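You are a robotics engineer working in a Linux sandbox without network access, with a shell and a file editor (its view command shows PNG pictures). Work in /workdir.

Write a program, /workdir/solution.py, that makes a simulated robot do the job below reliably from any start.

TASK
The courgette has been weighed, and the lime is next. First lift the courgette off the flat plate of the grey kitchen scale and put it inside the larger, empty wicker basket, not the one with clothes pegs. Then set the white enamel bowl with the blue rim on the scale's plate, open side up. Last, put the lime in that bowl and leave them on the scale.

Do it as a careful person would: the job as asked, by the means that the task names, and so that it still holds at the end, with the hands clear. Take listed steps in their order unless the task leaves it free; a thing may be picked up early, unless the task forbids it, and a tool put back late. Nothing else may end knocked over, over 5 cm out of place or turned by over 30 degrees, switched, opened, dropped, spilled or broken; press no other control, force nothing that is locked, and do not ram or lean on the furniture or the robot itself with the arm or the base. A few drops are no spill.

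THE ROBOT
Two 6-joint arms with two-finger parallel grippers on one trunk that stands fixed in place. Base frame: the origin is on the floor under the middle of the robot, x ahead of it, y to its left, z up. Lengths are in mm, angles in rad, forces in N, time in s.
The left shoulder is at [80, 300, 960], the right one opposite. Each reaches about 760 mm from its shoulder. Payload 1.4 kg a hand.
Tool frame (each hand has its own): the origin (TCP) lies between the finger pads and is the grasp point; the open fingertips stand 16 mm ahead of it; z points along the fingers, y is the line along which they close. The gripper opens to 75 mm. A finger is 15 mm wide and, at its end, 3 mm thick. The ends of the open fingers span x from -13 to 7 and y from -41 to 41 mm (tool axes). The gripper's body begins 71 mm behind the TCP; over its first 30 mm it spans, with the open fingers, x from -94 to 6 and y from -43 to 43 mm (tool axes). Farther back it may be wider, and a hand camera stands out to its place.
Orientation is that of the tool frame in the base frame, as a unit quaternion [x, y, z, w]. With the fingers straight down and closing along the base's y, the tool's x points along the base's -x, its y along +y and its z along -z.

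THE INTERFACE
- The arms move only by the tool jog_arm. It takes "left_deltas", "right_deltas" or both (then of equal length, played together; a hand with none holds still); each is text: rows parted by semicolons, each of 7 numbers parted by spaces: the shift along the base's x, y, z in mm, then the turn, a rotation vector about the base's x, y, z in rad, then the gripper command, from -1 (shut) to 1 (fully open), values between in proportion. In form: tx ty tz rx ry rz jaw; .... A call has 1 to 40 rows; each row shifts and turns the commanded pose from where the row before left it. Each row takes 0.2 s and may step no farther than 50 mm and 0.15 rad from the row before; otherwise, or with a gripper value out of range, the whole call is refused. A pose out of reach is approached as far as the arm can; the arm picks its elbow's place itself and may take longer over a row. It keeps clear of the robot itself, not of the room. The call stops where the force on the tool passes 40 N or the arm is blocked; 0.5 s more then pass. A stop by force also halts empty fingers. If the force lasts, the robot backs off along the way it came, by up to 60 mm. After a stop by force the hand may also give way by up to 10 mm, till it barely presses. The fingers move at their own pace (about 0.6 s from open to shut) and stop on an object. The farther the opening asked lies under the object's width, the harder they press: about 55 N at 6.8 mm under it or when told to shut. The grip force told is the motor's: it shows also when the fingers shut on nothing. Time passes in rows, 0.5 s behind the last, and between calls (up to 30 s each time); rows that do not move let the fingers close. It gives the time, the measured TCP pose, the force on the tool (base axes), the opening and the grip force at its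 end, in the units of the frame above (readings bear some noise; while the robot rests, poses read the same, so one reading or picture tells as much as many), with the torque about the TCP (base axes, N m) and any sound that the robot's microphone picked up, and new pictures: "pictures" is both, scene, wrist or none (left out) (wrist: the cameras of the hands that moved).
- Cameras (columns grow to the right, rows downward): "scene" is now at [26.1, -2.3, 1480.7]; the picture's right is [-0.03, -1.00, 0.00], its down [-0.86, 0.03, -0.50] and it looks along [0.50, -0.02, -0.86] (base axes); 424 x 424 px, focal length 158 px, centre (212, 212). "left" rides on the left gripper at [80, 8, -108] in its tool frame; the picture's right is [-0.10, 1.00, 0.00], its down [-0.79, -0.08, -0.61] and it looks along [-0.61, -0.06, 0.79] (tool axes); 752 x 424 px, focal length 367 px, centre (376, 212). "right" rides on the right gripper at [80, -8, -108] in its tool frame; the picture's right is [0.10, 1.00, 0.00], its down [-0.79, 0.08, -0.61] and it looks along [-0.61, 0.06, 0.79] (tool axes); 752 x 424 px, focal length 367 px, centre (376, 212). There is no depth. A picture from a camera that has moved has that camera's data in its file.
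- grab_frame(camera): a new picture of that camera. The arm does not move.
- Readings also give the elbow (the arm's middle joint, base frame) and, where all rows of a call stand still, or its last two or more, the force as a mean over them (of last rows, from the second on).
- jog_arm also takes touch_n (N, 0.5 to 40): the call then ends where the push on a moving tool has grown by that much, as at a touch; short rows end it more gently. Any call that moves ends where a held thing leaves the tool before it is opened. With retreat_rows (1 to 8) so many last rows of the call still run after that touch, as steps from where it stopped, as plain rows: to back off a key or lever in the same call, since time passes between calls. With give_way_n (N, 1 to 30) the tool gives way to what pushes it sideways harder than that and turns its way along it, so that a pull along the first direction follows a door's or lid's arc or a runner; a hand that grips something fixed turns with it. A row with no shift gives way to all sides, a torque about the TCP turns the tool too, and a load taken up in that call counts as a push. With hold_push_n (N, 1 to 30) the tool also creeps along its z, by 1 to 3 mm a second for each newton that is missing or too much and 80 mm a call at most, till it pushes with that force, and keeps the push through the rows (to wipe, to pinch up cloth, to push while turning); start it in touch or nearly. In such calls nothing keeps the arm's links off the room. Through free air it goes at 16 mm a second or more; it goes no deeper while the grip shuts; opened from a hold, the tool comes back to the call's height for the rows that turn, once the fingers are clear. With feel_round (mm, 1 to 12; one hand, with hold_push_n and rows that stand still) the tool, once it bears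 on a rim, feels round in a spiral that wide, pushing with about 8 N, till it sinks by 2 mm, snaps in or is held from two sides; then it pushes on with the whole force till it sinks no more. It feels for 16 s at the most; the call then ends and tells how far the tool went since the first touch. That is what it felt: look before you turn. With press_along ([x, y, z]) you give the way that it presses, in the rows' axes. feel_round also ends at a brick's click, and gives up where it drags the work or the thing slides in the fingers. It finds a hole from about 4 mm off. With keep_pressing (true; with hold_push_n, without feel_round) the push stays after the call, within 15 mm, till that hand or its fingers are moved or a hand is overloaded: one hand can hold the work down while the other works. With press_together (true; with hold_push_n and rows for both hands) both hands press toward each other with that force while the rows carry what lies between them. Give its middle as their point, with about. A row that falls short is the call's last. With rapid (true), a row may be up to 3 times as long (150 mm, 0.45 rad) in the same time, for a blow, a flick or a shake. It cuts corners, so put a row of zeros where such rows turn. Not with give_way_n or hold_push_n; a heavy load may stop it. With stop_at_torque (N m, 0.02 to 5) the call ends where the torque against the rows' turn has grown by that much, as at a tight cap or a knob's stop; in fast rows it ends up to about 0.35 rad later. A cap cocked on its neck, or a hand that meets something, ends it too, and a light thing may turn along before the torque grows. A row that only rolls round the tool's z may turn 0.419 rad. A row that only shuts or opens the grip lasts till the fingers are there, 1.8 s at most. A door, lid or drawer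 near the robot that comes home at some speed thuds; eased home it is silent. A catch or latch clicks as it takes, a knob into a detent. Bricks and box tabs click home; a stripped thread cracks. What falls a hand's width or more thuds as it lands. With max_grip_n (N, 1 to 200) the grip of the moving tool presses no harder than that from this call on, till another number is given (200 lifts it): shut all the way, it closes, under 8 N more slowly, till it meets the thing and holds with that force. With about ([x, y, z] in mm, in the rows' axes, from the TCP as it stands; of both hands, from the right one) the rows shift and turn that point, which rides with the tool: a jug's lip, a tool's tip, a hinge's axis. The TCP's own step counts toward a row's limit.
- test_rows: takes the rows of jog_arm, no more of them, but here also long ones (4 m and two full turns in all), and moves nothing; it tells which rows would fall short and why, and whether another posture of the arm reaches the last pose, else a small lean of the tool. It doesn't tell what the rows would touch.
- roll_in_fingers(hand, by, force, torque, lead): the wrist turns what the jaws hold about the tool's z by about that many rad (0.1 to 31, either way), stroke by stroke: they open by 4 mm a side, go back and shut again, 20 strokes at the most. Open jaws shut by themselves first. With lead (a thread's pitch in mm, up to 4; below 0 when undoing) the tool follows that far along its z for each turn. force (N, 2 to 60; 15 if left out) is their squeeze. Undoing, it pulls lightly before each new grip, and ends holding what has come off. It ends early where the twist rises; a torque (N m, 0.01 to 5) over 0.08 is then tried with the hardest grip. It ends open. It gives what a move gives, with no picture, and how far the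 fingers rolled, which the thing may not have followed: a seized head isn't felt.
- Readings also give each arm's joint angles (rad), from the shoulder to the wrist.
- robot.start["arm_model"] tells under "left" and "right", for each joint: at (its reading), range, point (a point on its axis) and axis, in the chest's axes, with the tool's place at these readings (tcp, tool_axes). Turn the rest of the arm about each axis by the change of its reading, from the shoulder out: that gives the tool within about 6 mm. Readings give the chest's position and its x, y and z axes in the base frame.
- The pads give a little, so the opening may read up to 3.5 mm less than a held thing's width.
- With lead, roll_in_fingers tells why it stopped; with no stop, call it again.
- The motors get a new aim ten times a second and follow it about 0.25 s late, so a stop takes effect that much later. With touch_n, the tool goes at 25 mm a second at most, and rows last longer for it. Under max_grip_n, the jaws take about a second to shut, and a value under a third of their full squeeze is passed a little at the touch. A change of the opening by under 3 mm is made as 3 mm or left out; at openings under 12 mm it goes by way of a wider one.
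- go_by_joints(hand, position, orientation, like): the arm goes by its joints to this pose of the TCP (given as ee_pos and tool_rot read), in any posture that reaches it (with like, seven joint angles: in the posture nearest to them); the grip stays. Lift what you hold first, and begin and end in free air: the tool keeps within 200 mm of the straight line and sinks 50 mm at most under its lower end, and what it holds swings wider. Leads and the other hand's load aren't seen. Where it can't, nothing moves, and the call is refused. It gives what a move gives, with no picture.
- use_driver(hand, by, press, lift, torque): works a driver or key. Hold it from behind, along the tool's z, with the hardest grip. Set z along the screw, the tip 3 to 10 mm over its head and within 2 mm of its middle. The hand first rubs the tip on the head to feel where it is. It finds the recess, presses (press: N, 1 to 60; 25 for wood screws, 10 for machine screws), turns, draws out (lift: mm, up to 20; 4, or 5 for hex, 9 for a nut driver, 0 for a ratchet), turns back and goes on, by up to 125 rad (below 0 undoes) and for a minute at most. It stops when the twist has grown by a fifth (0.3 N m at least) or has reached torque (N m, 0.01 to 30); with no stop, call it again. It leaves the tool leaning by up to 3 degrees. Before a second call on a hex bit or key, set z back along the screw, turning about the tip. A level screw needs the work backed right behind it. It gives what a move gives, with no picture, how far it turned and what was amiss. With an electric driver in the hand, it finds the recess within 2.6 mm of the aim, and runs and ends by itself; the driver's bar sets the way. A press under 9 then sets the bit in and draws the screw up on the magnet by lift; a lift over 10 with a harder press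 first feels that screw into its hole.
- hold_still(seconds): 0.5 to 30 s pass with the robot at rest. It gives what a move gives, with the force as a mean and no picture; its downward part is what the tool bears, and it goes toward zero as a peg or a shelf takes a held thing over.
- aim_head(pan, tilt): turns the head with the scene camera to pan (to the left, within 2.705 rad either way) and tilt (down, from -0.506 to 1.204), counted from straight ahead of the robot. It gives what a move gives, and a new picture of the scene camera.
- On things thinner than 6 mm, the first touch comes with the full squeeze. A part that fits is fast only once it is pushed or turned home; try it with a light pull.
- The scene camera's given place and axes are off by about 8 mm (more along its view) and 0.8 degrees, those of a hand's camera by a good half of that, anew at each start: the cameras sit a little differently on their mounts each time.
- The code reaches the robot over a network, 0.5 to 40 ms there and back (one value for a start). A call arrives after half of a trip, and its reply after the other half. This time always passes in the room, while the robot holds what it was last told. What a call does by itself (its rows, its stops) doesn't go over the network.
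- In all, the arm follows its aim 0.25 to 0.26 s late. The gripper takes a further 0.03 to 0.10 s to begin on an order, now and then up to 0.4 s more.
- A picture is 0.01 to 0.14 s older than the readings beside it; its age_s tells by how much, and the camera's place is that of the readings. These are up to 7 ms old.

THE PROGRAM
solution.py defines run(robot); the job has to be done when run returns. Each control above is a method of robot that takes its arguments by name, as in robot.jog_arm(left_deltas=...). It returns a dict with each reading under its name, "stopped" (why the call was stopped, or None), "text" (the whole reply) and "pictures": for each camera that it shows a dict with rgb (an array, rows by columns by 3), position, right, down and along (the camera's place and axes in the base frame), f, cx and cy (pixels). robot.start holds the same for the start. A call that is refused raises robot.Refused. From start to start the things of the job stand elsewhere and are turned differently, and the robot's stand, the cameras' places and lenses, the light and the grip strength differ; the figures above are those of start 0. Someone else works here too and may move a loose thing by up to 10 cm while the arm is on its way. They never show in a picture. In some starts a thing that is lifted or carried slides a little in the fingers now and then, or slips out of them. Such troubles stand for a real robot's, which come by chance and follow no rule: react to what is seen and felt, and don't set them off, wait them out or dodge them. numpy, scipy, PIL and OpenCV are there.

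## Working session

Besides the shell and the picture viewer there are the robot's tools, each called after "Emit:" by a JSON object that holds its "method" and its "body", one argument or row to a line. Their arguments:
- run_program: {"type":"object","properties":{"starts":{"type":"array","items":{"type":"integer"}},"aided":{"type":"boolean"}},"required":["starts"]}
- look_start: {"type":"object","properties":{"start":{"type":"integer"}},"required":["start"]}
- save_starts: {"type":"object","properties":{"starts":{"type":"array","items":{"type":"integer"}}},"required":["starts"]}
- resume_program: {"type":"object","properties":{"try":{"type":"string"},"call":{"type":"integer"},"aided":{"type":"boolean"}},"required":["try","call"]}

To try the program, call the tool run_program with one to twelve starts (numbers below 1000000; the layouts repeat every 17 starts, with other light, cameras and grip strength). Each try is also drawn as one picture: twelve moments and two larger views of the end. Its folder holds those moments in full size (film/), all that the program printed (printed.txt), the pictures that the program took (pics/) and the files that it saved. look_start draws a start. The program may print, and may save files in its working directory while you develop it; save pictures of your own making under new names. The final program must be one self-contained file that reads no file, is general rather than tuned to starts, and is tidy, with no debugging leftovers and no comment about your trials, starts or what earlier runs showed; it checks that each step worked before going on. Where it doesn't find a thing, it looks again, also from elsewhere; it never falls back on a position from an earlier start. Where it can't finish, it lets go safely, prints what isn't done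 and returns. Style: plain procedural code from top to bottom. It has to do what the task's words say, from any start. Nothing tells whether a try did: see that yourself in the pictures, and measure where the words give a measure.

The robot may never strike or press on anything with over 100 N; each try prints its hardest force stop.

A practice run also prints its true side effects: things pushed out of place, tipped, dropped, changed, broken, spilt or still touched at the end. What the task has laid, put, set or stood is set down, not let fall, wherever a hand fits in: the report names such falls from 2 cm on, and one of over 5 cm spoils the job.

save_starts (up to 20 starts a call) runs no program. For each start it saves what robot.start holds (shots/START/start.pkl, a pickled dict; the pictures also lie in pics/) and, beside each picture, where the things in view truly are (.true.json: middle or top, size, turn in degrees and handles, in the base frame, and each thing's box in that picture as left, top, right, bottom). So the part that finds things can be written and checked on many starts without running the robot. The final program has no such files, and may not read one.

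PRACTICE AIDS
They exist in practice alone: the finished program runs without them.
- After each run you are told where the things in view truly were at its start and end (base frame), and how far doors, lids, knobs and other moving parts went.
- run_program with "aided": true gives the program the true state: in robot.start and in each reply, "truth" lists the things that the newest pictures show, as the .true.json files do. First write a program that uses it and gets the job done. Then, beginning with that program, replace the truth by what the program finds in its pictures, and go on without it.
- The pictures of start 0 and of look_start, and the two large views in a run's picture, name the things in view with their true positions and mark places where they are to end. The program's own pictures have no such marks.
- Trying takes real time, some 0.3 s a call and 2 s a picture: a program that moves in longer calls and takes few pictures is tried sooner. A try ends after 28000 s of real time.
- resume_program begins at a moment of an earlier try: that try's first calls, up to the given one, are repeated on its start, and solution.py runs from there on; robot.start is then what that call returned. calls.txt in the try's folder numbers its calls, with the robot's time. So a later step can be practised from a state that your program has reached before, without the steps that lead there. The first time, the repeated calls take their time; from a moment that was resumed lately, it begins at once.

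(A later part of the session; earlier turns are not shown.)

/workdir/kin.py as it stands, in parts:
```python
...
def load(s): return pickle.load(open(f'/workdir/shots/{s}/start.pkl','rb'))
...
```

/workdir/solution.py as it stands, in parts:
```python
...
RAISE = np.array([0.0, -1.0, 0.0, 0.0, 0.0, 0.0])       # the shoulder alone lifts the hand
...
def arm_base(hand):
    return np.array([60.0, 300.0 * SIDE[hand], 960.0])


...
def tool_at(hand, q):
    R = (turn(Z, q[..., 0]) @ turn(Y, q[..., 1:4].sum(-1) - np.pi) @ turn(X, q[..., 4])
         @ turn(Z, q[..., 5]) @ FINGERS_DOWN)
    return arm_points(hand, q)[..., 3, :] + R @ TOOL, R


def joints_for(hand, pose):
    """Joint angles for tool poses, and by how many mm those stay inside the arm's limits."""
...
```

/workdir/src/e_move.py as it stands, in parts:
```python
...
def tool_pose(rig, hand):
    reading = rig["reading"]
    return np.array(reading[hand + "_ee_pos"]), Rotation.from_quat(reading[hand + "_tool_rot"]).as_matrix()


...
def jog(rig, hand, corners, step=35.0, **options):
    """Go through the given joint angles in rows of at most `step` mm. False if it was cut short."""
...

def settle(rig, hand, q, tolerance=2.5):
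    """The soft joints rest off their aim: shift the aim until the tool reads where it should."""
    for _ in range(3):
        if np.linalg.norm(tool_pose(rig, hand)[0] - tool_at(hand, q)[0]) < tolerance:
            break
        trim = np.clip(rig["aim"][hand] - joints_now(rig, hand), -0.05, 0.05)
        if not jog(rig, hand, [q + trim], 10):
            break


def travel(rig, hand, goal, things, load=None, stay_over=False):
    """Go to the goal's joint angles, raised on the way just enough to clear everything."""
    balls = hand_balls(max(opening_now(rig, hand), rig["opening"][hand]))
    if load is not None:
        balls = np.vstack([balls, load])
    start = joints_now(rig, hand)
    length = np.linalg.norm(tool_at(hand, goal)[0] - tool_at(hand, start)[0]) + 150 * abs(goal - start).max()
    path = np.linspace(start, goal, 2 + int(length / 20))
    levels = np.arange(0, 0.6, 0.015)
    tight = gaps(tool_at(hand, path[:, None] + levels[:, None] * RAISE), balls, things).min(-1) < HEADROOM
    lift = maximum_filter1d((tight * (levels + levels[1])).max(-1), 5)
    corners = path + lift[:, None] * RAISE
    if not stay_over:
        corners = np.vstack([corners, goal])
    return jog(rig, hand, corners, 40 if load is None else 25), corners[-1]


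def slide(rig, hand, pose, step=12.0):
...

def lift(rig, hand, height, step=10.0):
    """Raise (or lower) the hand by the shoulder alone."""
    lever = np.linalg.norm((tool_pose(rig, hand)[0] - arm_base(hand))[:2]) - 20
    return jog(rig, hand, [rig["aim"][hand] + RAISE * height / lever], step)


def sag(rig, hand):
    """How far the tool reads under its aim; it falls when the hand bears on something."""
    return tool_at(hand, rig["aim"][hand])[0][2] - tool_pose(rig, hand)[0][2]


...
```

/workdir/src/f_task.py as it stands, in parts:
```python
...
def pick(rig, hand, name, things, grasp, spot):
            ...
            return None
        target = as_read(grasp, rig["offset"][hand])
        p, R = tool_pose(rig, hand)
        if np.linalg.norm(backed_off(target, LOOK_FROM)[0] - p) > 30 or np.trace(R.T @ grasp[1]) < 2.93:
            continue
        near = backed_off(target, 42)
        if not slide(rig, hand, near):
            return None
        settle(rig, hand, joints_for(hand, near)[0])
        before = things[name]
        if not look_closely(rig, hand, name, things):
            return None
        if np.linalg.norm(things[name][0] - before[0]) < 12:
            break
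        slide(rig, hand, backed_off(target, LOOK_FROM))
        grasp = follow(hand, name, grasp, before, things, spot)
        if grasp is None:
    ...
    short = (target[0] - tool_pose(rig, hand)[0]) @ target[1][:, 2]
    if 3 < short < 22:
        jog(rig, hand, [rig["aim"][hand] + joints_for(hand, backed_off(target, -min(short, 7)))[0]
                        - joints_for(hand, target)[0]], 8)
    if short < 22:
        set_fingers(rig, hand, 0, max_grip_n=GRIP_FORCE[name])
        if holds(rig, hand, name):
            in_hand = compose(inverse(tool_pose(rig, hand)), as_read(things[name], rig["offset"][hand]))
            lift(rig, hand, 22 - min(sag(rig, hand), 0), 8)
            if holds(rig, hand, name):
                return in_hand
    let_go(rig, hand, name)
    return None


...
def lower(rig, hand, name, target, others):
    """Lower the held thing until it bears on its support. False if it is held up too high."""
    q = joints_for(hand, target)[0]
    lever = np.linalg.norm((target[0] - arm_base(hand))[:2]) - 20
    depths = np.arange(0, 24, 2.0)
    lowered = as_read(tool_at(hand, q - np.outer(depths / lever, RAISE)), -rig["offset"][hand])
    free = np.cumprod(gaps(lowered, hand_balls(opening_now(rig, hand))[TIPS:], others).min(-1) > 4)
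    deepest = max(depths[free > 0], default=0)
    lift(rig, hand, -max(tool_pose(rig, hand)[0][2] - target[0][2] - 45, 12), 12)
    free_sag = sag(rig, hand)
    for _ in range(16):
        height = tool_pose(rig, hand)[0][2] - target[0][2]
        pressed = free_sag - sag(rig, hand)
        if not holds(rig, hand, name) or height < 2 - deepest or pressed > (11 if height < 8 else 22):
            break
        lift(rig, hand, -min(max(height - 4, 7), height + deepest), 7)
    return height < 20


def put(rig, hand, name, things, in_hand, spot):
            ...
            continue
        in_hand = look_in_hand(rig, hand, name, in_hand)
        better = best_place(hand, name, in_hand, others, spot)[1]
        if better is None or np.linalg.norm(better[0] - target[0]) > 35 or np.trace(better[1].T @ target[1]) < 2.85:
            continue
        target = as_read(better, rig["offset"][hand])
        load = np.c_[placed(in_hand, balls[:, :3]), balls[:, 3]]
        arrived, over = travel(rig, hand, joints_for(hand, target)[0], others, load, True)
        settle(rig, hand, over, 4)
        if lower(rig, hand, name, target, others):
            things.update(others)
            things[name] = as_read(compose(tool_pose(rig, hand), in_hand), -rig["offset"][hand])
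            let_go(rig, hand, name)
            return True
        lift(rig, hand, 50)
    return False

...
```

```bash
cd /workdir; cut -c1-170 runs/008_start16/log.txt; ls runs/008_start16 runs/008_start16/pics | head -50
```

```text
  1.8 l clear_view<run 6 [366.4 303.4 997.3] lag [ 0.1  1.2 -7.7] op 75.1 0  
  3.1 l clear_view<run 4 [ 348.4  303.  1069.8] lag [ 2.1  0.9 -4.6] op 75.1 0  
  6.0 l travel<park 12 [ 150.9  623.6 1088.7] lag [ 0.6 -1.6 -0.4] op 75.1 0  
  8.5 r clear_view<run 6 [ 368.8 -301.  1000.3] lag [ 0.9 -0.1 -4.7] op 75.1 0  
  9.8 r clear_view<run 4 [ 349.4 -300.4 1072.2] lag [ 1.6  0.4 -2.6] op 75.1 0  
 12.7 r travel<park 12 [ 150.3 -626.8 1088. ] lag [ 0.  -1.6 -1.1] op 75.1 0  
=== move courgette {'courgette': [600.0, 19.0, 966.0], 'basket': [613.0, -306.0, 965.0], 'bowl': [597.0, 398.0, 961.0], 'lime': [569.0, 199.0, 948.0], 'scale': [590.0, 19
    true co[600, 19, 966] y-90 t0 ba[613, -306, 965] y104 t0 bo[597, 398, 961] y40 t0 li[569, 199, 948] y-1 t0 sc[590, 19, 934] y-90 t0
  plan left courgette inf
  plan right courgette 32.4 [597.2  21.  970.5] tilt 47 lean -27 slant  40
 22.2 r travel<pick 25 [ 564.9  -28.  1024.8] lag [-0.5 -4.4  3.1] op 75.1 0 co[600, 19, 966] y-90 t0 
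  look courgette [0. 0. 0.]
  follow [597.2  21.  970.5] tilt 47 lean -27 slant  40
 23.9 r slide<pick 5 [577.8  -2.8 998.7] lag [-1.7 -3.2  2.9] op 75.1 0 co[600, 19, 966] y-90 t0 
  look courgette [0. 0. 0.]
 25.7 r slide<pick 6 [601.8  25.8 981.7] lag [ 2.6  0.4 15.8] op 74.8 0 co[600, 19, 966] y-90 t0 
 29.1 r set_fingers<pick 3 [602.2  25.6 976.6] lag [ 3.   0.2 10.7] op 40.2 21 co[604, 20, 966] y-96 t0 
 30.8 r lift<pick 6 [597.8  22.6 978.7] lag [ -0.3  -2.2 -19.7] op 40.2 20 co[599, 17, 966] y-96 t1 
 34.6 r travel<put 16 [ 602.3 -299.4 1049.6] lag [ -3.1   1.2 -26.7] op 40.0 19 co[602, -301, 1040] y-114 t11 
  look basket [ 0. -6.  0.]
 36.0 r travel<put 4 [ 599.8 -305.2 1048.5] lag [ -8.9   1.3 -12. ] op 40.0 20 co[599, -307, 1041] y-114 t12 
 37.1 r settle<put 3 [ 607.6 -306.4 1056. ] lag [ -9.4   1.4 -17. ] op 40.0 20 co[608, -308, 1047] y-114 t12 
 38.1 r settle<put 2 [ 609.3 -306.6 1058.4] lag [ -8.6   1.3 -19.3] op 40.0 20 co[609, -308, 1049] y-114 t12 
  lower to [ 618.  -306.6  972.3] tilt 31 lean -24 slant  21
 39.6 r lift<lower 5 [ 615.6 -306.8 1024.4] lag [ -9.8   1.2 -11.2] op 40.0 20 co[615, -308, 1016] y-113 t12 
 41.9 r lift<lower 9 [ 619.4 -307.5  980.7] lag [-10.6   0.5  -5.7] op 40.0 20 co[619, -309, 972] y-111 t12 
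 43.0 r lift<lower 3 [ 621.7 -309.   974.3] lag [-8.6 -1.  -5. ] op 40.0 20 co[621, -311, 966] y-110 t8 
 44.2 r lift<lower 3 [ 623.5 -307.9  969.1] lag [-7.   0.1 -3.1] op 40.0 19 co[623, -313, 959] y-108 t4 
 45.3 r lift<lower 3 [ 624.5 -308.8  964.7] lag [-6.1 -0.8 -0.4] op 40.0 19 co[624, -314, 954] y-107 t2 
 46.2 r lift<lower 2 [ 624.9 -308.8  964.8] lag [-5.7 -0.8  6.2] op 40.0 20 co[625, -314, 954] y-107 t2 
  lowered True co[625, -314, 954] y-107 t2 ba[616, -309, 965] y103 t0 bo[597, 398, 961] y40 t0 li[569, 199, 948] y-1 t0 sc[590, 19, 934] y-90 t0
 47.5 r set_fingers<let_go 3 [ 628.  -307.8  964.3] lag [-2.6  0.2  5.7] op 62.1 0 co[624, -313, 954] y-107 t0 
 48.9 r slide<let_go 4 [ 620.1 -313.1  987.7] lag [ 0.7  1.1 -4.3] op 62.1 0 co[624, -313, 954] y-107 t0 
 53.8 r travel<park 22 [ 152.8 -624.9 1087.3] lag [ 2.5  0.3 -1.8] op 62.1 0 co[624, -313, 954] y-107 t0 
=== move bowl {'courgette': [624.0, -313.0, 954.0], 'basket': [616.0, -309.0, 965.0], 'bowl': [597.0, 398.0, 961.0], 'lime': [569.0, 199.0, 948.0], 'scale': [590.0, 19.0,
    true co[624, -313, 954] y-107 t0 ba[616, -309, 965] y103 t0 bo[597, 398, 961] y40 t0 li[569, 199, 948] y-1 t0 sc[590, 19, 934] y-90 t0
  plan left bowl 0.4 [521.7 384.7 981.5] tilt 22 lean  20 slant -10
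  plan right bowl inf
 60.6 l travel<pick 22 [ 498.3  367.5 1052.9] lag [-0.7 -0.   2. ] op 55.1 0 bo[597, 398, 961] y40 t0 
  look bowl [0. 0. 0.]
  follow [521.7 384.7 981.5] tilt 22 lean  20 slant -10
 62.0 l slide<pick 4 [ 509.3  373.7 1024.5] lag [-0.2 -1.3  6.2] op 55.1 0 bo[582, 347, 961] y39 t0 
 63.0 l settle<pick 2 [ 508.8  376.4 1018.3] lag [-0.3 -0.   4.1] op 55.1 0 bo[582, 347, 961] y39 t0 
  look bowl [-15. -51.   0.]
 64.3 l slide<pick 4 [ 501.4  367.6 1038.8] lag [ 1.6  0.1 -8.1] op 55.1 0 bo[582, 347, 961] y39 t0 
  plan left bowl 0.4 [515.7 308.8 981.5] tilt 22 lean -20 slant -10
  follow [515.7 308.8 981.5] tilt 22 lean -20 slant -10
 70.8 l travel<pick 29 [ 488.7  306.7 1048.4] lag [ 1.3 -0.7 -2.5] op 55.1 0 bo[582, 347, 961] y39 t0 
  look bowl [0. 0. 0.]
  follow [515.7 308.8 981.5] tilt 22 lean -20 slant -10
 72.2 l slide<pick 4 [ 496.8  308.5 1029.3] lag [-1.8 -0.2  6.3] op 55.1 0 bo[582, 347, 961] y39 t0 
 73.1 l settle<pick 2 [ 500.   308.7 1018.1] lag [-1.5  0.5  4.1] op 55.1 0 bo[582, 347, 961] y39 t0 
  look bowl [0. 0. 0.]
 74.8 l slide<pick 6 [517.3 308.3 981. ] lag [-0.2  0.1  5.6] op 55.1 0 bo[582, 347, 961] y39 t0 
 78.0 l set_fingers<pick 3 [519.7 308.3 980.1] lag [2.2 0.1 4.7] op 2.7 33 bo[580, 359, 963] y49 t3 
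 79.5 l lift<pick 5 [508.9 307.8 983.5] lag [ -6.9  -0.2 -18.3] op 2.7 33 bo[569, 358, 963] y49 t1 
 81.3 l travel<put 15 [ 535.5  206.8 1053.4] lag [  2.3 177.8  32.2] op 0.0 0 bo[577, 280, 961] y51 t0 STOP stopped in row 7 (left hand): the held thing left the tool; th
 85.3 l travel<park 17 [ 151.3  624.3 1087.2] lag [ 1.  -0.9 -1.9] op 0.0 0 bo[577, 280, 961] y51 t0 
=== move bowl {'courgette': [624.0, -313.0, 954.0], 'basket': [616.0, -309.0, 965.0], 'bowl': [577.0, 280.0, 961.0], 'lime': [576.0, 180.0, 948.0], 'scale': [590.0, 19.0,
    true co[624, -313, 954] y-107 t0 ba[616, -309, 965] y103 t0 bo[577, 280, 961] y51 t0 li[576, 180, 948] y5 t26 sc[590, 19, 934] y-90 t0
  plan left bowl 0.4 [501.7 266.7 981.5] tilt 22 lean  20 slant -10
  plan right bowl inf
 92.1 l travel<pick 22 [ 477.4  249.2 1051.2] lag [-1.6 -0.3  0.3] op 55.1 0 bo[577, 280, 961] y51 t0 
  look bowl [0. 0. 0.]
  follow [501.7 266.7 981.5] tilt 22 lean  20 slant -10
 93.5 l slide<pick 4 [ 489.4  256.1 1025.3] lag [-1.3 -1.3  5.2] op 55.1 0 bo[577, 280, 961] y51 t0 
 94.4 l settle<pick 2 [ 489.5  257.  1018.5] lag [-0.7 -1.4  3.4] op 55.1 0 bo[577, 280, 961] y51 t0 
  look bowl [0. 0. 0.]
 96.2 l slide<pick 6 [501.8 268.5 983.2] lag [-0.8 -0.2  7. ] op 55.1 0 bo[577, 280, 961] y51 t0 
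 99.1 l set_fingers<pick 3 [504.  268.8 980.2] lag [1.4 0.1 4. ] op 8.6 32 bo[577, 271, 961] y44 t1 
100.6 l lift<pick 5 [495.4 269.3 982.7] lag [ -5.5   0.1 -18.8] op 8.6 32 bo[568, 272, 961] y44 t1 
103.6 l travel<put 12 [ 544.9   82.6 1013.5] lag [-11.2   6.9 -15.6] op 8.4 31 bo[587, 22, 996] y-13 t3 
  look scale [0. 0. 0.]
104.7 l travel<put 3 [ 546.4   81.6 1009.6] lag [-10.5   6.4 -11.7] op 8.4 31 bo[588, 21, 991] y-13 t3 
105.8 l settle<put 3 [ 556.2   75.4 1015.8] lag [-10.7   6.3 -18. ] op 8.4 31 bo[598, 14, 1001] y-13 t5 
106.8 l settle<put 2 [ 557.6   74.4 1014.8] lag [ -8.5   4.6 -23.8] op 8.4 31 bo[600, 13, 1000] y-13 t6 
107.8 l settle<put 2 [ 557.1   74.8 1015.6] lag [ -8.1   4.  -29.5] op 8.4 31 bo[599, 14, 1000] y-13 t5 
  lower to [558.8  74.1 997.7] tilt 23 lean  21 slant -10
108.9 l lift<lower 3 [ 557.    75.2 1013.9] lag [ -9.8   5.3 -19.1] op 8.4 31 bo[599, 14, 999] y-13 t5 
110.0 l lift<lower 3 [ 557.5   74.6 1008.4] lag [-10.6   5.5 -12.2] op 8.4 31 bo[599, 13, 992] y-13 t5 
111.1 l lift<lower 3 [ 558.1   74.1 1000.7] lag [-10.7   5.3 -12.7] op 8.4 31 bo[600, 13, 984] y-13 t4 
112.3 l lift<lower 3 [559.3  73.4 998.7] lag [-10.1   5.   -7.6] op 8.4 31 bo[601, 13, 982] y-13 t4 
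  lowered True co[624, -313, 954] y-107 t0 ba[616, -309, 965] y103 t0 bo[601, 13, 982] y-13 t4 li[576, 180, 948] y5 t26 sc[590, 19, 934] y-90 t0
113.6 l set_fingers<let_go 3 [ 566.7   69.8 1005.9] lag [-2.7  1.4 -0.4] op 30.5 0 bo[602, 12, 979] y-13 t0 
115.1 l slide<let_go 5 [ 559.3   72.5 1033. ] lag [-0.4  0.5 -8. ] op 30.5 0 bo[602, 11, 979] y-12 t0 
121.5 l travel<park 29 [ 151.2  625.4 1088.7] lag [ 0.9  0.2 -0.4] op 30.5 0 bo[602, 11, 979] y-12 t0 
=== move lime {'courgette': [624.0, -313.0, 954.0], 'basket': [616.0, -309.0, 965.0], 'bowl': [602.0, 11.0, 979.0], 'lime': [576.0, 180.0, 948.0], 'scale': [590.0, 19.0, 
    true co[624, -313, 954] y-107 t0 ba[616, -309, 965] y103 t0 bo[602, 11, 979] y-12 t0 li[576, 180, 948] y5 t26 sc[590, 19, 934] y-90 t0
  plan left lime 8.2 [574.2 179.8 947.1] tilt 27 lean   0 slant  27
  plan right lime inf
127.9 l travel<pick 19 [ 539.1  174.9 1015.5] lag [-1.3 -0.8  1.6] op 74.8 0 li[576, 180, 948] y5 t26 
  look lime [0. 0. 0.]
  follow [574.2 179.8 947.1] tilt 27 lean   0 slant  27
129.4 l slide<pick 4 [555.4 177.2 989.7] lag [-1.2 -1.1  6.8] op 74.8 0 li[576, 180, 948] y5 t26 
130.3 l settle<pick 2 [555.8 177.4 981.6] lag [-0.7 -1.2  3.9] op 74.8 0 li[576, 180, 948] y5 t26 
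131.3 l settle<pick 2 [555.7 178.  982.7] lag [-0.3 -0.7  2.1] op 74.8 0 li[576, 180, 948] y5 t26 
  look lime [0. 0. 0.]
133.1 l slide<pick 6 [574.5 178.4 950.7] lag [-0.8 -2.3  7.6] op 74.8 0 li[576, 180, 948] y5 t26 
134.0 l pick<move_thing 2 [575.3 180.3 946.7] lag [-1.4 -0.6  6.5] op 74.8 0 li[576, 180, 948] y5 t26 
137.1 l set_fingers<pick 3 [577.  179.8 943.2] lag [ 0.3 -1.1  3. ] op 43.5 15 li[576, 180, 948] y5 t25 
138.7 l lift<pick 5 [575.1 180.7 951.2] lag [ -1.9  -0.1 -14. ] op 43.5 15 li[574, 180, 956] y5 t25 
141.7 l travel<put 12 [ 598.3   16.  1038.1] lag [-1.6  4.3  1.3] op 43.5 15 li[594, 19, 1045] y-29 t28 
  look bowl [0. 0. 0.]
143.1 l travel<put 4 [ 600.7   13.9 1003.6] lag [-2.4  3.8  2.4] op 43.5 15 li[597, 16, 1010] y-29 t26 
144.0 l settle<put 2 [603.8  10.1 997.2] lag [-1.6  3.9 -1.6] op 43.5 15 li[600, 13, 1003] y-29 t26 
144.9 l settle<put 2 [603.4   9.7 997.1] lag [-1.2  3.5 -5.7] op 43.5 15 li[600, 12, 1003] y-29 t26 
145.8 l settle<put 2 [603.1   8.5 997.8] lag [-1.1  1.9 -9.1] op 43.5 15 li[600, 11, 1004] y-29 t27 
  lower to [604.2   9.5 974.4] tilt 48 lean   0 slant  48
146.9 l lift<lower 3 [603.4   8.6 996.9] lag [-1.6  2.4  2. ] op 43.5 16 li[600, 11, 1003] y-29 t27 
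148.3 l lift<lower 4 [603.9   8.1 978.2] lag [-1.8  2.3  1.9] op 43.5 15 li[601, 11, 984] y-29 t26 
149.4 l lift<lower 3 [604.9   7.7 970.6] lag [-0.9  2.   1.4] op 43.5 15 li[602, 10, 977] y-29 t26 
150.5 l lift<lower 3 [604.7   8.3 965.4] lag [-1.1  2.6  3.2] op 43.5 16 li[601, 10, 972] y-29 t25 
151.6 l lift<lower 3 [604.7   7.3 965. ] lag [-1.1  1.6  9.8] op 43.5 16 li[602, 10, 972] y-29 t26 
152.8 l lift<lower 3 [607.6   5.8 964.6] lag [ 1.9  0.  16.4] op 43.5 16 li[605, 9, 972] y-29 t26 
  lowered True co[624, -313, 954] y-107 t0 ba[616, -309, 965] y103 t0 bo[602, 11, 979] y-12 t0 li[605, 9, 972] y-29 t26 sc[590, 19, 934] y-90 t0
153.9 l lift<let_go 3 [607.6   5.7 965.1] lag [ 1.8 -0.   5.5] op 43.5 15 li[605, 9, 972] y-29 t26 
155.2 l set_fingers<let_go 3 [607.8   6.2 965.2] lag [2.  0.5 5.6] op 67.5 0 li[613, 5, 970] y-33 t26 
156.5 l slide<let_go 4 [593.3  13.7 984.1] lag [ 3.7 -0.7 -4.3] op 67.5 0 li[611, 16, 970] y-34 t7 
162.3 l travel<park 26 [ 152.3  627.8 1089.4] lag [2.  2.6 0.3] op 67.5 0 li[610, 19, 970] y-33 t0 
runs/008_start16:
calls.txt
film
film.png
log.pkl
log.txt
pics
printed.txt
solution.py

runs/008_start16/pics:
000_left.json
000_left.png
000_right.json
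000_right.png
000_scene.json
000_scene.png
011_scene.json
011_scene.png
014_right.json
014_right.png
016_right.json
016_right.png
023_right.json
023_right.png
040_scene.json
040_scene.png
043_left.json
043_left.png
046_left.json
046_left.png
050_left.json
050_left.png
053_left.json
053_left.png
062_scene.json
062_scene.png
065_left.json
065_left.png
068_left.json
068_left.png
074_left.json
074_left.png
090_scene.json
090_scene.png
092_left.json
092_left.png
097_left.json
097_left.png
104_left.json
```

```bash
cd /workdir; python - <<'E'
import pickle,cv2,numpy as np
L=pickle.load(open('runs/008_start16/log.pkl','rb'))
ims=[]
for e in L:
    print(e['kind'],e.get('name'),e.get('hand'),e.get('held') is not None)
    if e['kind']=='close': ims.append(cv2.resize(e['pic']['rgb'][::-1,::-1,::-1].copy(),None,fx=.66,fy=.66,interpolation=cv2.INTER_AREA))
while len(ims)%3: ims.append(ims[0]*0)
cv2.imwrite('pics/m.png',np.vstack([np.hstack(ims[i:i+3]) for i in range(0,len(ims),3)]))
E
```

```text
survey None None False
close courgette right False
close courgette right False
close basket right True
survey None None False
close bowl left False
close bowl left False
close bowl left False
close bowl left False
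survey None None False
close bowl left False
close bowl left False
close scale left True
survey None None False
close lime left False
close lime left False
close bowl left True
survey None None False
```

View /workdir/pics/m.png

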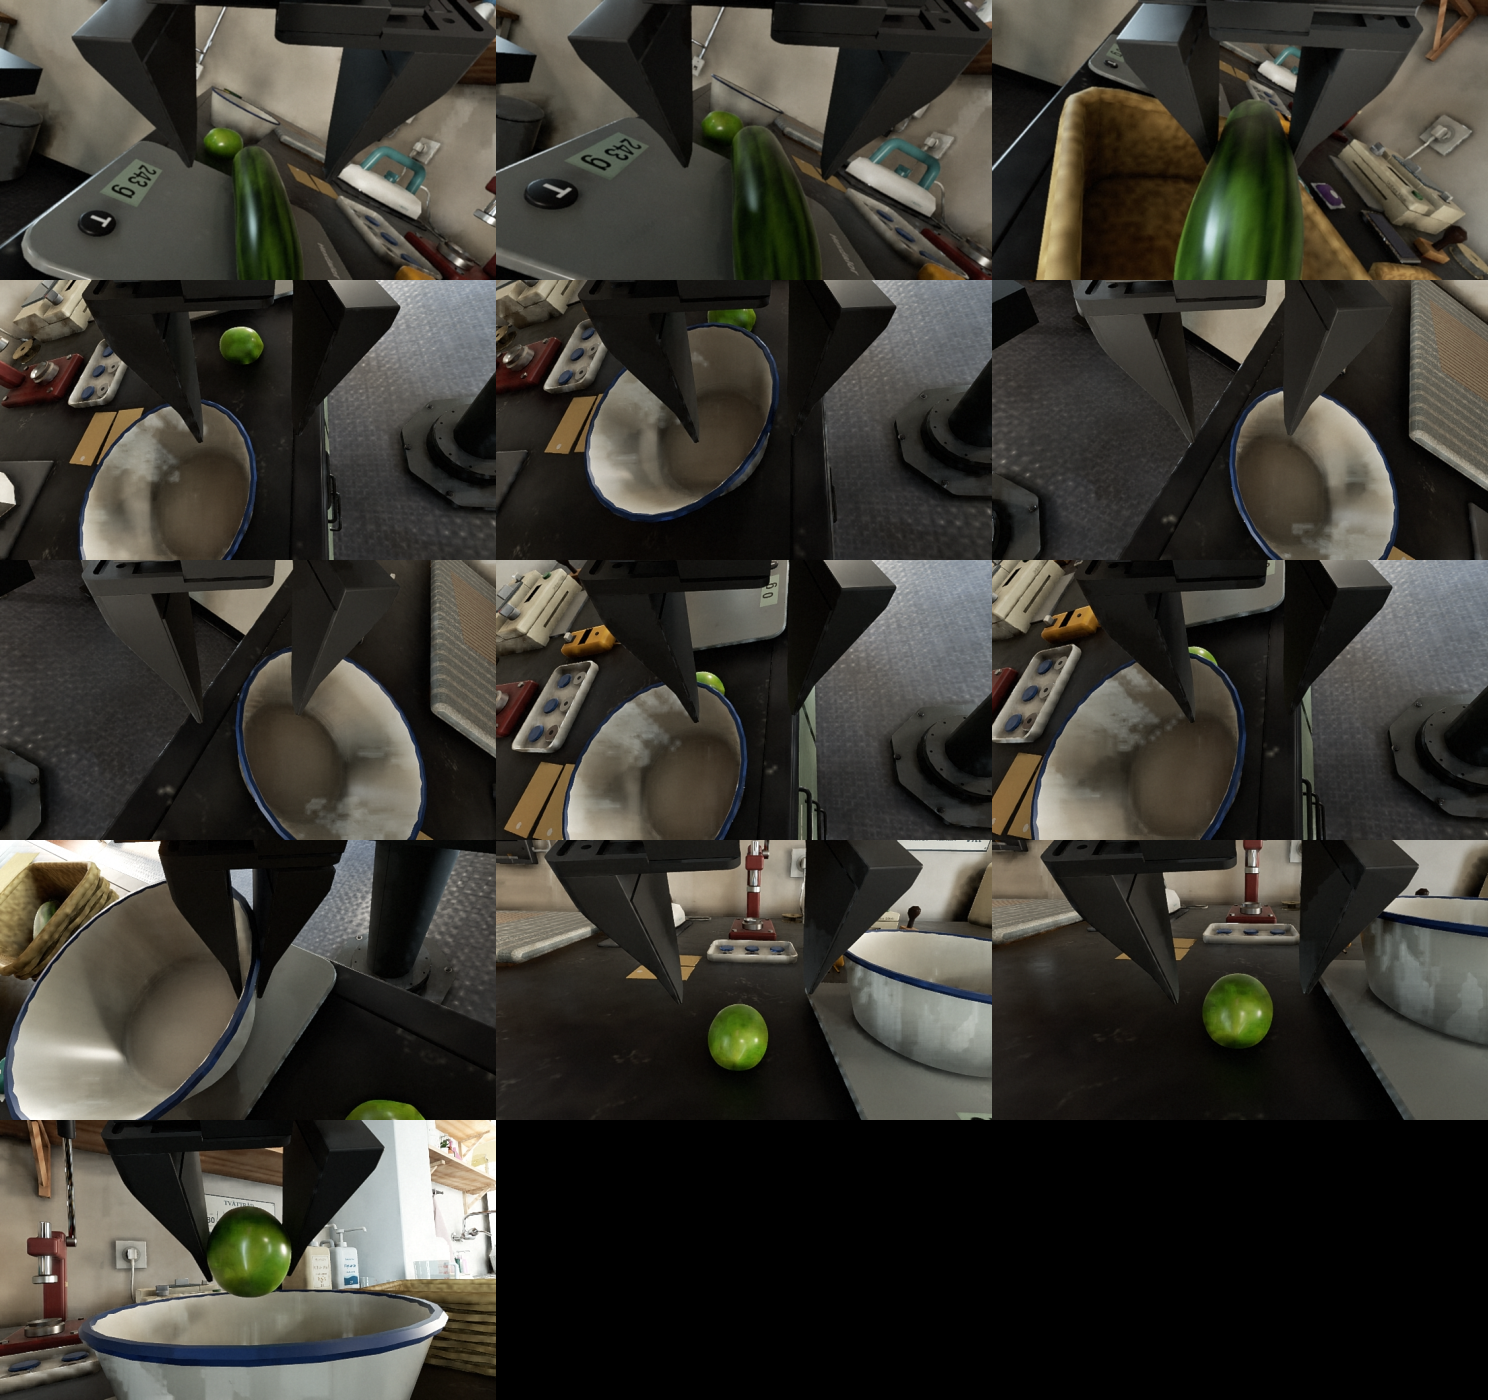

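```bash
cd /workdir; python - <<'E'
import re
p='src/e_move.py'; s=open(p).read()
s=s.replace('''    corners = path + lift[:, None] * RAISE
    if not stay_over:
        corners = np.vstack([corners, goal])
    return jog(rig, hand, corners, 40 if load is None else 25), corners[-1]
''','''    corners = path + lift[:, None] * RAISE
    if not stay_over:
        corners = np.vstack([corners, goal])
    droop = 0 if load is None else np.clip(sag(rig, hand), 10, 25) / lever_of(hand, tool_pose(rig, hand)[0])
    return jog(rig, hand, corners + droop * RAISE, 40 if load is None else 25), corners[-1]
''')
s=s.replace('''def lift(rig, hand, height, step=10.0):
    """Raise (or lower) the hand by the shoulder alone."""
    lever = np.linalg.norm((tool_pose(rig, hand)[0] - arm_base(hand))[:2]) - 20
    return jog(rig, hand, [rig["aim"][hand] + RAISE * height / lever], step)
''','''def lever_of(hand, point):
    return np.linalg.norm((point - arm_base(hand))[:2]) - 20


def lift(rig, hand, height, step=10.0):
    """Raise (or lower) the hand by the shoulder alone."""
    return jog(rig, hand, [rig["aim"][hand] + RAISE * height / lever_of(hand, tool_pose(rig, hand)[0])], step)
''')
s=s.replace('''def settle(rig, hand, q, tolerance=2.5):
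    """The soft joints rest off their aim: shift the aim until the tool reads where it should."""
    for _ in range(3):
        if np.linalg.norm(tool_pose(rig, hand)[0] - tool_at(hand, q)[0]) < tolerance:
            break
''','''def settle(rig, hand, q, tolerance):
    """The soft joints rest off their aim: shift the aim until the tool reads where it should."""
    for _ in range(3):
        if np.linalg.norm((tool_pose(rig, hand)[0] - tool_at(hand, q)[0]) / tolerance) < 1:
            break
''')
open(p,'w').write(s)
p='src/f_task.py'; s=open(p).read()
s=s.replace('settle(rig, hand, joints_for(hand, near)[0])','settle(rig, hand, joints_for(hand, near)[0], [3, 3, 5])')
s=s.replace('settle(rig, hand, over, 4)','settle(rig, hand, over, [4, 4, 20])')
s=s.replace('lift(rig, hand, 22 - min(sag(rig, hand), 0), 8)','lift(rig, hand, 42 - min(sag(rig, hand), 0), 9)')
s=s.replace('''    lever = np.linalg.norm((target[0] - arm_base(hand))[:2]) - 20
''','''    lever = lever_of(hand, target[0])
''')
s=s.replace('''    lift(rig, hand, -max(tool_pose(rig, hand)[0][2] - target[0][2] - 45, 12), 12)
    free_sag = sag(rig, hand)
''','''    top = tool_pose(rig, hand)[0][2]
    lift(rig, hand, -max(top - target[0][2] - 35, 18), 12)
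    if top - tool_pose(rig, hand)[0][2] < 3:
        lift(rig, hand, -8, 7)
    free_sag = sag(rig, hand)
''')
open(p,'w').write(s)
E
cat > dev.sh <<'E'
cd /workdir; cat src/{a_head,b_geom,d_plan,e_move,f_task,dev_truth,dev_log}.py > solution.py
E
bash dev.sh; python -c "import solution"
```

```text
(no output)
```

Emit:
{"method": "run_program", "body": {
  "starts": [17,18,19,20,21,22,23,24,25],
  "aided": true
}}

```text
start 17: the program ran to its end; ended at 124 s after 73 calls; force stops 0; side effects: none; picture: runs/009_start17/film.png
truly, at the start (base frame, mm): courgette middle [550.0, -59.0, 966.0], turned -90.0 degrees; mending basket middle [551.0, -457.0, 965.0], turned -32.0 degrees; enamel bowl middle [531.0, 295.0, 961.0], turned -26.0 degrees; kitchen scale pan top [558.0, -59.0, 943.0], turned -90.0 degrees; lime middle [510.0, 100.0, 948.0], turned 39.0 degrees; kitchen scale middle [540.0, -59.0, 934.0], turned -90.0 degrees; card laundry ticket middle [710.0, 360.0, 925.0], turned -90.0 degrees; pegs drawer middle [717.0, -310.0, 772.0], slid to 0.2 (shut 0.0, open 460.0); rechargeable cell middle [561.0, 641.0, 932.0], turned -89.0 degrees; cells drawer middle [717.0, 345.0, 772.0], slid to 0.0 (shut 0.0, open 460.0)
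truly, at the end (base frame, mm): courgette middle [554.0, -454.0, 955.0], turned 115.0 degrees; mending basket middle [551.0, -457.0, 965.0], turned -32.0 degrees; enamel bowl middle [566.0, -46.0, 979.0], turned -34.0 degrees; kitchen scale pan top [558.0, -59.0, 943.0], turned -90.0 degrees; lime middle [564.0, -44.0, 970.0], turned 39.0 degrees; rechargeable cell middle [511.0, 641.0, 932.0], turned -96.0 degrees; rechargeable cell middle [561.0, 641.0, 932.0], turned -89.0 degrees
truly, parts that move: pegs drawer slides from 0 (shut) to 460 (open) mm: 0.2 at the start, 0.2 to 0.2 on the way, 0.2 at the end; cells drawer slides from 0 (shut) to 460 (open) mm: 0 at the start, 0 to 0 on the way, 0 at the end; peg leg ck turns from 0 (shut) to 17 (open) degrees: -0 at the start, -0 to -0 on the way, -0 at the end; peg leg cl turns from 0 (shut) to 17 (open) degrees: -0 at the start, -0 to -0 on the way, -0 at the end; peg leg cn turns from 0 (shut) to 17 (open) degrees: -0 at the start, -0 to -0 on the way, -0 at the end; kitchen scale tare button slides from 0 (shut) to 2 (open) mm: -0 at the start, -0 to -0 on the way, -0 at the end; peg leg co turns from 0 (shut) to 17 (open) degrees: -0 at the start, -0 to -0 on the way, -0 at the end; tealights drawer slides from 0 (shut) to 460 (open) mm: 0 at the start, 0 to 0 on the way, 0 at the end
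[]

start 18: the program ran to its end; ended at 122 s after 71 calls; force stops 0; side effects: none; picture: runs/009_start18/film.png
truly, at the start (base frame, mm): courgette middle [600.0, -89.0, 966.0], turned -90.0 degrees; mending basket middle [592.0, -397.0, 965.0], turned -103.0 degrees; enamel bowl middle [553.0, 324.0, 961.0], turned 16.0 degrees; kitchen scale pan top [608.0, -89.0, 943.0], turned -90.0 degrees; lime middle [501.0, 55.0, 948.0], turned 5.0 degrees; kitchen scale middle [590.0, -89.0, 934.0], turned -90.0 degrees; rechargeable cell middle [561.0, 591.0, 932.0], turned -96.0 degrees; pegs drawer middle [767.0, -360.0, 772.0], slid to 0.2 (shut 0.0, open 460.0); laundry pod middle [784.0, -170.0, 933.0], turned -76.0 degrees; rechargeable cell middle [611.0, 591.0, 932.0], turned -89.0 degrees; laundry pod middle [710.0, -259.0, 583.0], turned -90.0 degrees
truly, at the end (base frame, mm): courgette middle [600.0, -400.0, 954.0], turned -132.0 degrees; mending basket middle [594.0, -396.0, 965.0], turned -103.0 degrees; enamel bowl middle [612.0, -87.0, 979.0], turned 51.0 degrees; kitchen scale pan top [608.0, -89.0, 943.0], turned -90.0 degrees; lime middle [613.0, -85.0, 970.0], turned 18.0 degrees; rechargeable cell middle [561.0, 591.0, 932.0], turned -96.0 degrees
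truly, parts that move: pegs drawer slides from 0 (shut) to 460 (open) mm: 0.2 at the start, 0.2 to 0.2 on the way, 0.2 at the end; peg leg ck turns from 0 (shut) to 17 (open) degrees: -0 at the start, -0 to -0 on the way, -0 at the end; peg leg cn turns from 0 (shut) to 17 (open) degrees: -0 at the start, -0 to -0 on the way, -0 at the end; kitchen scale tare button slides from 0 (shut) to 2 (open) mm: -0 at the start, -0 to -0 on the way, -0 at the end; peg leg cl turns from 0 (shut) to 17 (open) degrees: -0 at the start, -0 to -0 on the way, -0 at the end; peg leg co turns from 0 (shut) to 17 (open) degrees: -0 at the start, -0 to -0 on the way, -0 at the end; cells drawer slides from 0 (shut) to 460 (open) mm: 0 at the start, 0 to 0 on the way, 0 at the end; tealights drawer slides from 0 (shut) to 460 (open) mm: 0 at the start, 0 to 0 on the way, 0 at the end
[]

start 19: the program ran to its end; ended at 134 s after 75 calls; force stops 0; side effects: none; picture: runs/009_start19/film.png
truly, at the start (base frame, mm): courgette middle [650.0, 43.0, 966.0], turned -90.0 degrees; mending basket middle [635.0, -298.0, 965.0], turned 30.0 degrees; enamel bowl middle [676.0, 450.0, 961.0], turned 3.0 degrees; kitchen scale pan top [658.0, 43.0, 943.0], turned -90.0 degrees; lime middle [546.0, 179.0, 948.0], turned -113.0 degrees; kitchen scale middle [640.0, 43.0, 934.0], turned -90.0 degrees; rechargeable cell middle [611.0, 641.0, 932.0], turned -96.0 degrees; card laundry ticket middle [810.0, 360.0, 925.0], turned -90.0 degrees; rechargeable cell middle [661.0, 641.0, 932.0], turned -89.0 degrees; cells drawer middle [817.0, 345.0, 772.0], slid to 0.0 (shut 0.0, open 460.0)
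truly, at the end (base frame, mm): courgette middle [648.0, -320.0, 957.0], turned -139.0 degrees; mending basket middle [642.0, -309.0, 965.0], turned 28.0 degrees; enamel bowl middle [652.0, 51.0, 979.0], turned -28.0 degrees; kitchen scale pan top [658.0, 43.0, 943.0], turned -90.0 degrees; lime middle [686.0, 57.0, 971.0], turned 6.0 degrees
truly, parts that move: cells drawer slides from 0 (shut) to 460 (open) mm: 0 at the start, 0 to 0 on the way, 0 at the end; pegs drawer slides from 0 (shut) to 460 (open) mm: 0.2 at the start, 0.2 to 0.2 on the way, 0.2 at the end; kitchen scale tare button slides from 0 (shut) to 2 (open) mm: -0 at the start, -0 to -0 on the way, -0 at the end; pods drawer slides from 0 (shut) to 460 (open) mm: 0 at the start, 0 to 0 on the way, 0 at the end; tealights drawer slides from 0 (shut) to 460 (open) mm: 0 at the start, 0 to 0 on the way, 0 at the end; button press ram slides from 0 (shut) to 64 (open) mm: 0 at the start, 0 to 0 on the way, 0 at the end
[]

start 20: the program ran to its end; ended at 155 s after 91 calls; force stops 0; side effects: none; picture: runs/009_start20/film.png
truly, at the start (base frame, mm): courgette middle [550.0, -95.0, 966.0], turned -90.0 degrees; mending basket middle [545.0, -411.0, 965.0], turned 160.0 degrees; enamel bowl middle [494.0, 330.0, 961.0], turned 106.0 degrees; kitchen scale pan top [558.0, -95.0, 943.0], turned -90.0 degrees; lime middle [608.0, 78.0, 948.0], turned 118.0 degrees; kitchen scale middle [540.0, -95.0, 934.0], turned -90.0 degrees; card laundry ticket middle [710.0, 310.0, 925.0], turned -90.0 degrees; cells drawer middle [717.0, 295.0, 772.0], slid to 0.0 (shut 0.0, open 460.0); pegs drawer middle [717.0, -360.0, 772.0], slid to 0.2 (shut 0.0, open 460.0); laundry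 pod middle [734.0, -170.0, 933.0], turned -76.0 degrees
truly, at the end (base frame, mm): courgette middle [550.0, -407.0, 954.0], turned -168.0 degrees; mending basket middle [549.0, -410.0, 965.0], turned 160.0 degrees; enamel bowl middle [570.0, -83.0, 979.0], turned 97.0 degrees; kitchen scale pan top [558.0, -95.0, 943.0], turned -90.0 degrees; lime middle [588.0, -89.0, 970.0], turned 134.0 degrees; rechargeable cell middle [511.0, 591.0, 932.0], turned -96.0 degrees; rechargeable cell middle [561.0, 591.0, 932.0], turned -89.0 degrees; leak alarm middle [533.0, 750.0, 938.0], turned -90.0 degrees
truly, parts that move: cells drawer slides from 0 (shut) to 460 (open) mm: 0 at the start, 0 to 0 on the way, 0 at the end; pegs drawer slides from 0 (shut) to 460 (open) mm: 0.2 at the start, 0.2 to 0.2 on the way, 0.2 at the end; kitchen scale tare button slides from 0 (shut) to 2 (open) mm: -0 at the start, -0 to -0 on the way, -0 at the end; peg leg co turns from 0 (shut) to 17 (open) degrees: -0 at the start, -0 to -0 on the way, -0 at the end; pods drawer slides from 0 (shut) to 460 (open) mm: 0 at the start, 0 to 0 on the way, 0 at the end; moisture meter switch turns from 0 (shut) to 36 (open) degrees: -0 at the start, -0 to -0 on the way, -0 at the end
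[]

start 21: the program ran to its end; ended at 166 s after 103 calls; force stops 0; side effects: drip bowl was dropped, not set down; picture: runs/009_start21/film.png
truly, at the start (base frame, mm): courgette middle [600.0, -34.0, 966.0], turned -90.0 degrees; mending basket middle [558.0, -346.0, 965.0], turned 79.0 degrees; enamel bowl middle [614.0, 368.0, 961.0], turned 152.0 degrees; kitchen scale pan top [608.0, -34.0, 943.0], turned -90.0 degrees; lime middle [612.0, 117.0, 948.0], turned 160.0 degrees; card laundry ticket middle [760.0, 260.0, 925.0], turned -90.0 degrees; kitchen scale middle [590.0, -34.0, 934.0], turned -90.0 degrees; cells drawer middle [767.0, 245.0, 772.0], slid to 0.0 (shut 0.0, open 460.0); card laundry ticket middle [820.0, 260.0, 925.0], turned -95.0 degrees; leak alarm middle [583.0, 700.0, 938.0], turned -90.0 degrees; laundry pod middle [639.0, -313.0, 583.0], turned -90.0 degrees
truly, at the end (base frame, mm): courgette middle [567.0, -348.0, 952.0], turned 97.0 degrees; mending basket middle [558.0, -346.0, 965.0], turned 79.0 degrees; kitchen scale pan top [608.0, -35.0, 943.0], turned -90.0 degrees; lime middle [580.0, 115.0, 948.0], turned -166.0 degrees; rechargeable cell middle [561.0, 541.0, 932.0], turned -96.0 degrees
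truly, parts that move: cells drawer slides from 0 (shut) to 460 (open) mm: 0 at the start, 0 to 0 on the way, 0 at the end; kitchen scale tare button slides from 0 (shut) to 2 (open) mm: -0 at the start, -0 to -0 on the way, -0 at the end; moisture meter switch turns from 0 (shut) to 36 (open) degrees: -0 at the start, -0 to -0 on the way, -0 at the end; pegs drawer slides from 0 (shut) to 460 (open) mm: 0.2 at the start, 0.2 to 0.2 on the way, 0.2 at the end; peg leg ck turns from 0 (shut) to 17 (open) degrees: -0 at the start, -0 to -0 on the way, -0 at the end; peg leg cn turns from 0 (shut) to 17 (open) degrees: -0 at the start, -0 to -0 on the way, -0 at the end; peg leg cl turns from 0 (shut) to 17 (open) degrees: -0 at the start, -0 to -0 on the way, -0 at the end; tealights drawer slides from 0 (shut) to 460 (open) mm: 0 at the start, 0 to 0 on the way, 0 at the end
['bowl', 'lime']

start 22: the program ran to its end; ended at 154 s after 90 calls; force stops 0; side effects: none; picture: runs/009_start22/film.png
truly, at the start (base frame, mm): courgette middle [585.0, 0.0, 966.0], turned -90.0 degrees; mending basket middle [549.0, -360.0, 965.0], turned 12.0 degrees; enamel bowl middle [500.0, 366.0, 961.0], turned -11.0 degrees; kitchen scale pan top [593.0, 0.0, 943.0], turned -90.0 degrees; lime middle [550.0, 176.0, 948.0], turned 0.0 degrees; rechargeable cell middle [511.0, 641.0, 932.0], turned -96.0 degrees; kitchen scale middle [575.0, 0.0, 934.0], turned -90.0 degrees; card laundry ticket middle [710.0, 360.0, 925.0], turned -90.0 degrees; pegs drawer middle [717.0, -310.0, 772.0], slid to 0.2 (shut 0.0, open 460.0); cells drawer middle [717.0, 345.0, 772.0], slid to 0.0 (shut 0.0, open 460.0); rechargeable cell middle [561.0, 641.0, 932.0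], turned -89.0 degrees
truly, at the end (base frame, mm): courgette middle [577.0, -407.0, 954.0], turned -138.0 degrees; mending basket middle [569.0, -402.0, 965.0], turned 13.0 degrees; enamel bowl middle [597.0, -13.0, 979.0], turned -93.0 degrees; kitchen scale pan top [593.0, 0.0, 943.0], turned -90.0 degrees; lime middle [619.0, -26.0, 970.0], turned -40.0 degrees; rechargeable cell middle [511.0, 641.0, 932.0], turned -96.0 degrees; rechargeable cell middle [561.0, 641.0, 932.0], turned -89.0 degrees; leak alarm middle [533.0, 800.0, 938.0], turned -90.0 degrees
truly, parts that move: pegs drawer slides from 0 (shut) to 460 (open) mm: 0.2 at the start, 0.2 to 0.2 on the way, 0.2 at the end; cells drawer slides from 0 (shut) to 460 (open) mm: 0 at the start, 0 to 0 on the way, 0 at the end; kitchen scale tare button slides from 0 (shut) to 2 (open) mm: -0 at the start, -0 to -0 on the way, -0 at the end; moisture meter switch turns from 0 (shut) to 36 (open) degrees: -0 at the start, -0 to -0 on the way, -0 at the end; peg leg co turns from 0 (shut) to 17 (open) degrees: -0 at the start, -0 to -0 on the way, -0 at the end; peg leg cl turns from 0 (shut) to 17 (open) degrees: -0 at the start, -0 to -0 on the way, -0 at the end; button press ram slides from 0 (shut) to 64 (open) mm: 0 at the start, 0 to 0 on the way, 0 at the end
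[]

start 23: the program ran to its end; ended at 148 s after 86 calls; force stops 0; side effects: none; picture: runs/009_start23/film.png
truly, at the start (base frame, mm): courgette middle [600.0, -124.0, 966.0], turned -90.0 degrees; mending basket middle [590.0, -459.0, 965.0], turned -135.0 degrees; enamel bowl middle [565.0, 230.0, 961.0], turned 130.0 degrees; kitchen scale pan top [608.0, -124.0, 943.0], turned -90.0 degrees; lime middle [501.0, 13.0, 948.0], turned 177.0 degrees; kitchen scale middle [590.0, -124.0, 934.0], turned -90.0 degrees; card laundry ticket middle [760.0, 310.0, 925.0], turned -90.0 degrees; cells drawer middle [767.0, 295.0, 772.0], slid to 0.0 (shut 0.0, open 460.0); pegs drawer middle [767.0, -360.0, 772.0], slid to 0.2 (shut 0.0, open 460.0); laundry pod middle [784.0, -170.0, 933.0], turned -76.0 degrees; card laundry ticket middle [820.0, 310.0, 925.0], turned -95.0 degrees
truly, at the end (base frame, mm): courgette middle [612.0, -401.0, 952.0], turned -104.0 degrees; mending basket middle [598.0, -400.0, 965.0], turned -137.0 degrees; enamel bowl middle [601.0, -123.0, 979.0], turned 103.0 degrees; lime middle [598.0, -121.0, 970.0], turned -178.0 degrees; rechargeable cell middle [561.0, 591.0, 932.0], turned -96.0 degrees
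truly, parts that move: cells drawer slides from 0 (shut) to 460 (open) mm: 0 at the start, 0 to 0 on the way, 0 at the end; pegs drawer slides from 0 (shut) to 460 (open) mm: 0.2 at the start, 0.2 to 0.2 on the way, 0.2 at the end; kitchen scale tare button slides from 0 (shut) to 2 (open) mm: -0 at the start, -0 to -0 on the way, -0 at the end; moisture meter switch turns from 0 (shut) to 36 (open) degrees: -0 at the start, -0 to -0 on the way, -0 at the end; peg leg ck turns from 0 (shut) to 17 (open) degrees: -0 at the start, -0 to -0 on the way, -0 at the end; peg leg cl turns from 0 (shut) to 17 (open) degrees: -0 at the start, -0 to -0 on the way, -0 at the end; peg leg cn turns from 0 (shut) to 17 (open) degrees: -0 at the start, -0 to -0 on the way, -0 at the end; peg leg co turns from 0 (shut) to 17 (open) degrees: -0 at the start, -0 to -0 on the way, -0 at the end
[]

start 24: the program ran to its end; ended at 130 s after 76 calls; force stops 0; side effects: none; picture: runs/009_start24/film.png
truly, at the start (base frame, mm): courgette middle [550.0, -123.0, 966.0], turned -90.0 degrees; mending basket middle [546.0, -450.0, 965.0], turned -62.0 degrees; enamel bowl middle [567.0, 308.0, 961.0], turned -79.0 degrees; kitchen scale pan top [558.0, -123.0, 943.0], turned -90.0 degrees; lime middle [499.0, 135.0, 948.0], turned 146.0 degrees; kitchen scale middle [540.0, -123.0, 934.0], turned -90.0 degrees; rechargeable cell middle [561.0, 591.0, 932.0], turned -89.0 degrees; card laundry ticket middle [710.0, 310.0, 925.0], turned -90.0 degrees; cells drawer middle [717.0, 295.0, 772.0], slid to 0.0 (shut 0.0, open 460.0); pegs drawer middle [717.0, -360.0, 772.0], slid to 0.2 (shut 0.0, open 460.0); laundry pod middle [734.0, -170.0, 933.0], turned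 -76.0 degrees
truly, at the end (base frame, mm): courgette middle [553.0, -448.0, 954.0], turned -90.0 degrees; mending basket middle [546.0, -449.0, 965.0], turned -62.0 degrees; enamel bowl middle [561.0, -123.0, 979.0], turned -113.0 degrees; lime middle [545.0, -133.0, 970.0], turned 148.0 degrees; rechargeable cell middle [511.0, 591.0, 932.0], turned -96.0 degrees; rechargeable cell middle [561.0, 591.0, 932.0], turned -89.0 degrees; leak alarm middle [533.0, 750.0, 938.0], turned -90.0 degrees
truly, parts that move: cells drawer slides from 0 (shut) to 460 (open) mm: 0 at the start, 0 to 0 on the way, 0 at the end; pegs drawer slides from 0 (shut) to 460 (open) mm: 0.2 at the start, 0.2 to 0.2 on the way, 0.2 at the end; peg leg ck turns from 0 (shut) to 17 (open) degrees: -0 at the start, -0 to -0 on the way, -0 at the end; peg leg cn turns from 0 (shut) to 17 (open) degrees: -0 at the start, -0 to -0 on the way, -0 at the end; kitchen scale tare button slides from 0 (shut) to 2 (open) mm: -0 at the start, -0 to -0 on the way, -0 at the end; peg leg cl turns from 0 (shut) to 17 (open) degrees: -0 at the start, -0 to -0 on the way, -0 at the end; tealights drawer slides from 0 (shut) to 460 (open) mm: 0 at the start, 0 to 0 on the way, 0 at the end; moisture meter switch turns from 0 (shut) to 36 (open) degrees: -0 at the start, -0 to -0 on the way, -0 at the end
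[]

start 25: the program ran to its end; ended at 118 s after 72 calls; force stops 0; side effects: none; picture: runs/009_start25/film.png
truly, at the start (base frame, mm): courgette middle [550.0, 72.0, 966.0], turned -90.0 degrees; mending basket middle [525.0, -294.0, 965.0], turned -163.0 degrees; enamel bowl middle [496.0, 468.0, 961.0], turned -8.0 degrees; kitchen scale pan top [558.0, 72.0, 943.0], turned -90.0 degrees; lime middle [500.0, 247.0, 948.0], turned 17.0 degrees; kitchen scale middle [540.0, 72.0, 934.0], turned -90.0 degrees; card laundry ticket middle [710.0, 360.0, 925.0], turned -90.0 degrees; cells drawer middle [717.0, 345.0, 772.0], slid to 0.0 (shut 0.0, open 460.0); pegs drawer middle [717.0, -310.0, 772.0], slid to 0.2 (shut 0.0, open 460.0)
truly, at the end (base frame, mm): courgette middle [519.0, -296.0, 954.0], turned -137.0 degrees; mending basket middle [525.0, -294.0, 965.0], turned -163.0 degrees; enamel bowl middle [571.0, 86.0, 979.0], turned -40.0 degrees; kitchen scale pan top [558.0, 72.0, 943.0], turned -90.0 degrees; lime middle [589.0, 100.0, 970.0], turned -21.0 degrees; rechargeable cell middle [511.0, 641.0, 932.0], turned -96.0 degrees; rechargeable cell middle [561.0, 641.0, 932.0], turned -89.0 degrees; leak alarm middle [533.0, 800.0, 938.0], turned -90.0 degrees
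truly, parts that move: cells drawer slides from 0 (shut) to 460 (open) mm: 0 at the start, 0 to 0 on the way, 0 at the end; pegs drawer slides from 0 (shut) to 460 (open) mm: 0.2 at the start, 0.2 to 0.2 on the way, 0.2 at the end; peg leg ck turns from 0 (shut) to 17 (open) degrees: -0 at the start, -0 to -0 on the way, -0 at the end; kitchen scale tare button slides from 0 (shut) to 2 (open) mm: -0 at the start, -0 to -0 on the way, -0 at the end; peg leg cn turns from 0 (shut) to 17 (open) degrees: -0 at the start, -0 to -0 on the way, -0 at the end; peg leg cl turns from 0 (shut) to 17 (open) degrees: -0 at the start, -0 to -0 on the way, -0 at the end; peg leg co turns from 0 (shut) to 17 (open) degrees: -0 at the start, -0 to -0 on the way, -0 at the end; leak alarm switch turns from 0 (shut) to 36 (open) degrees: -0 at the start, -0 to -0 on the way, -0 at the end
[]
```

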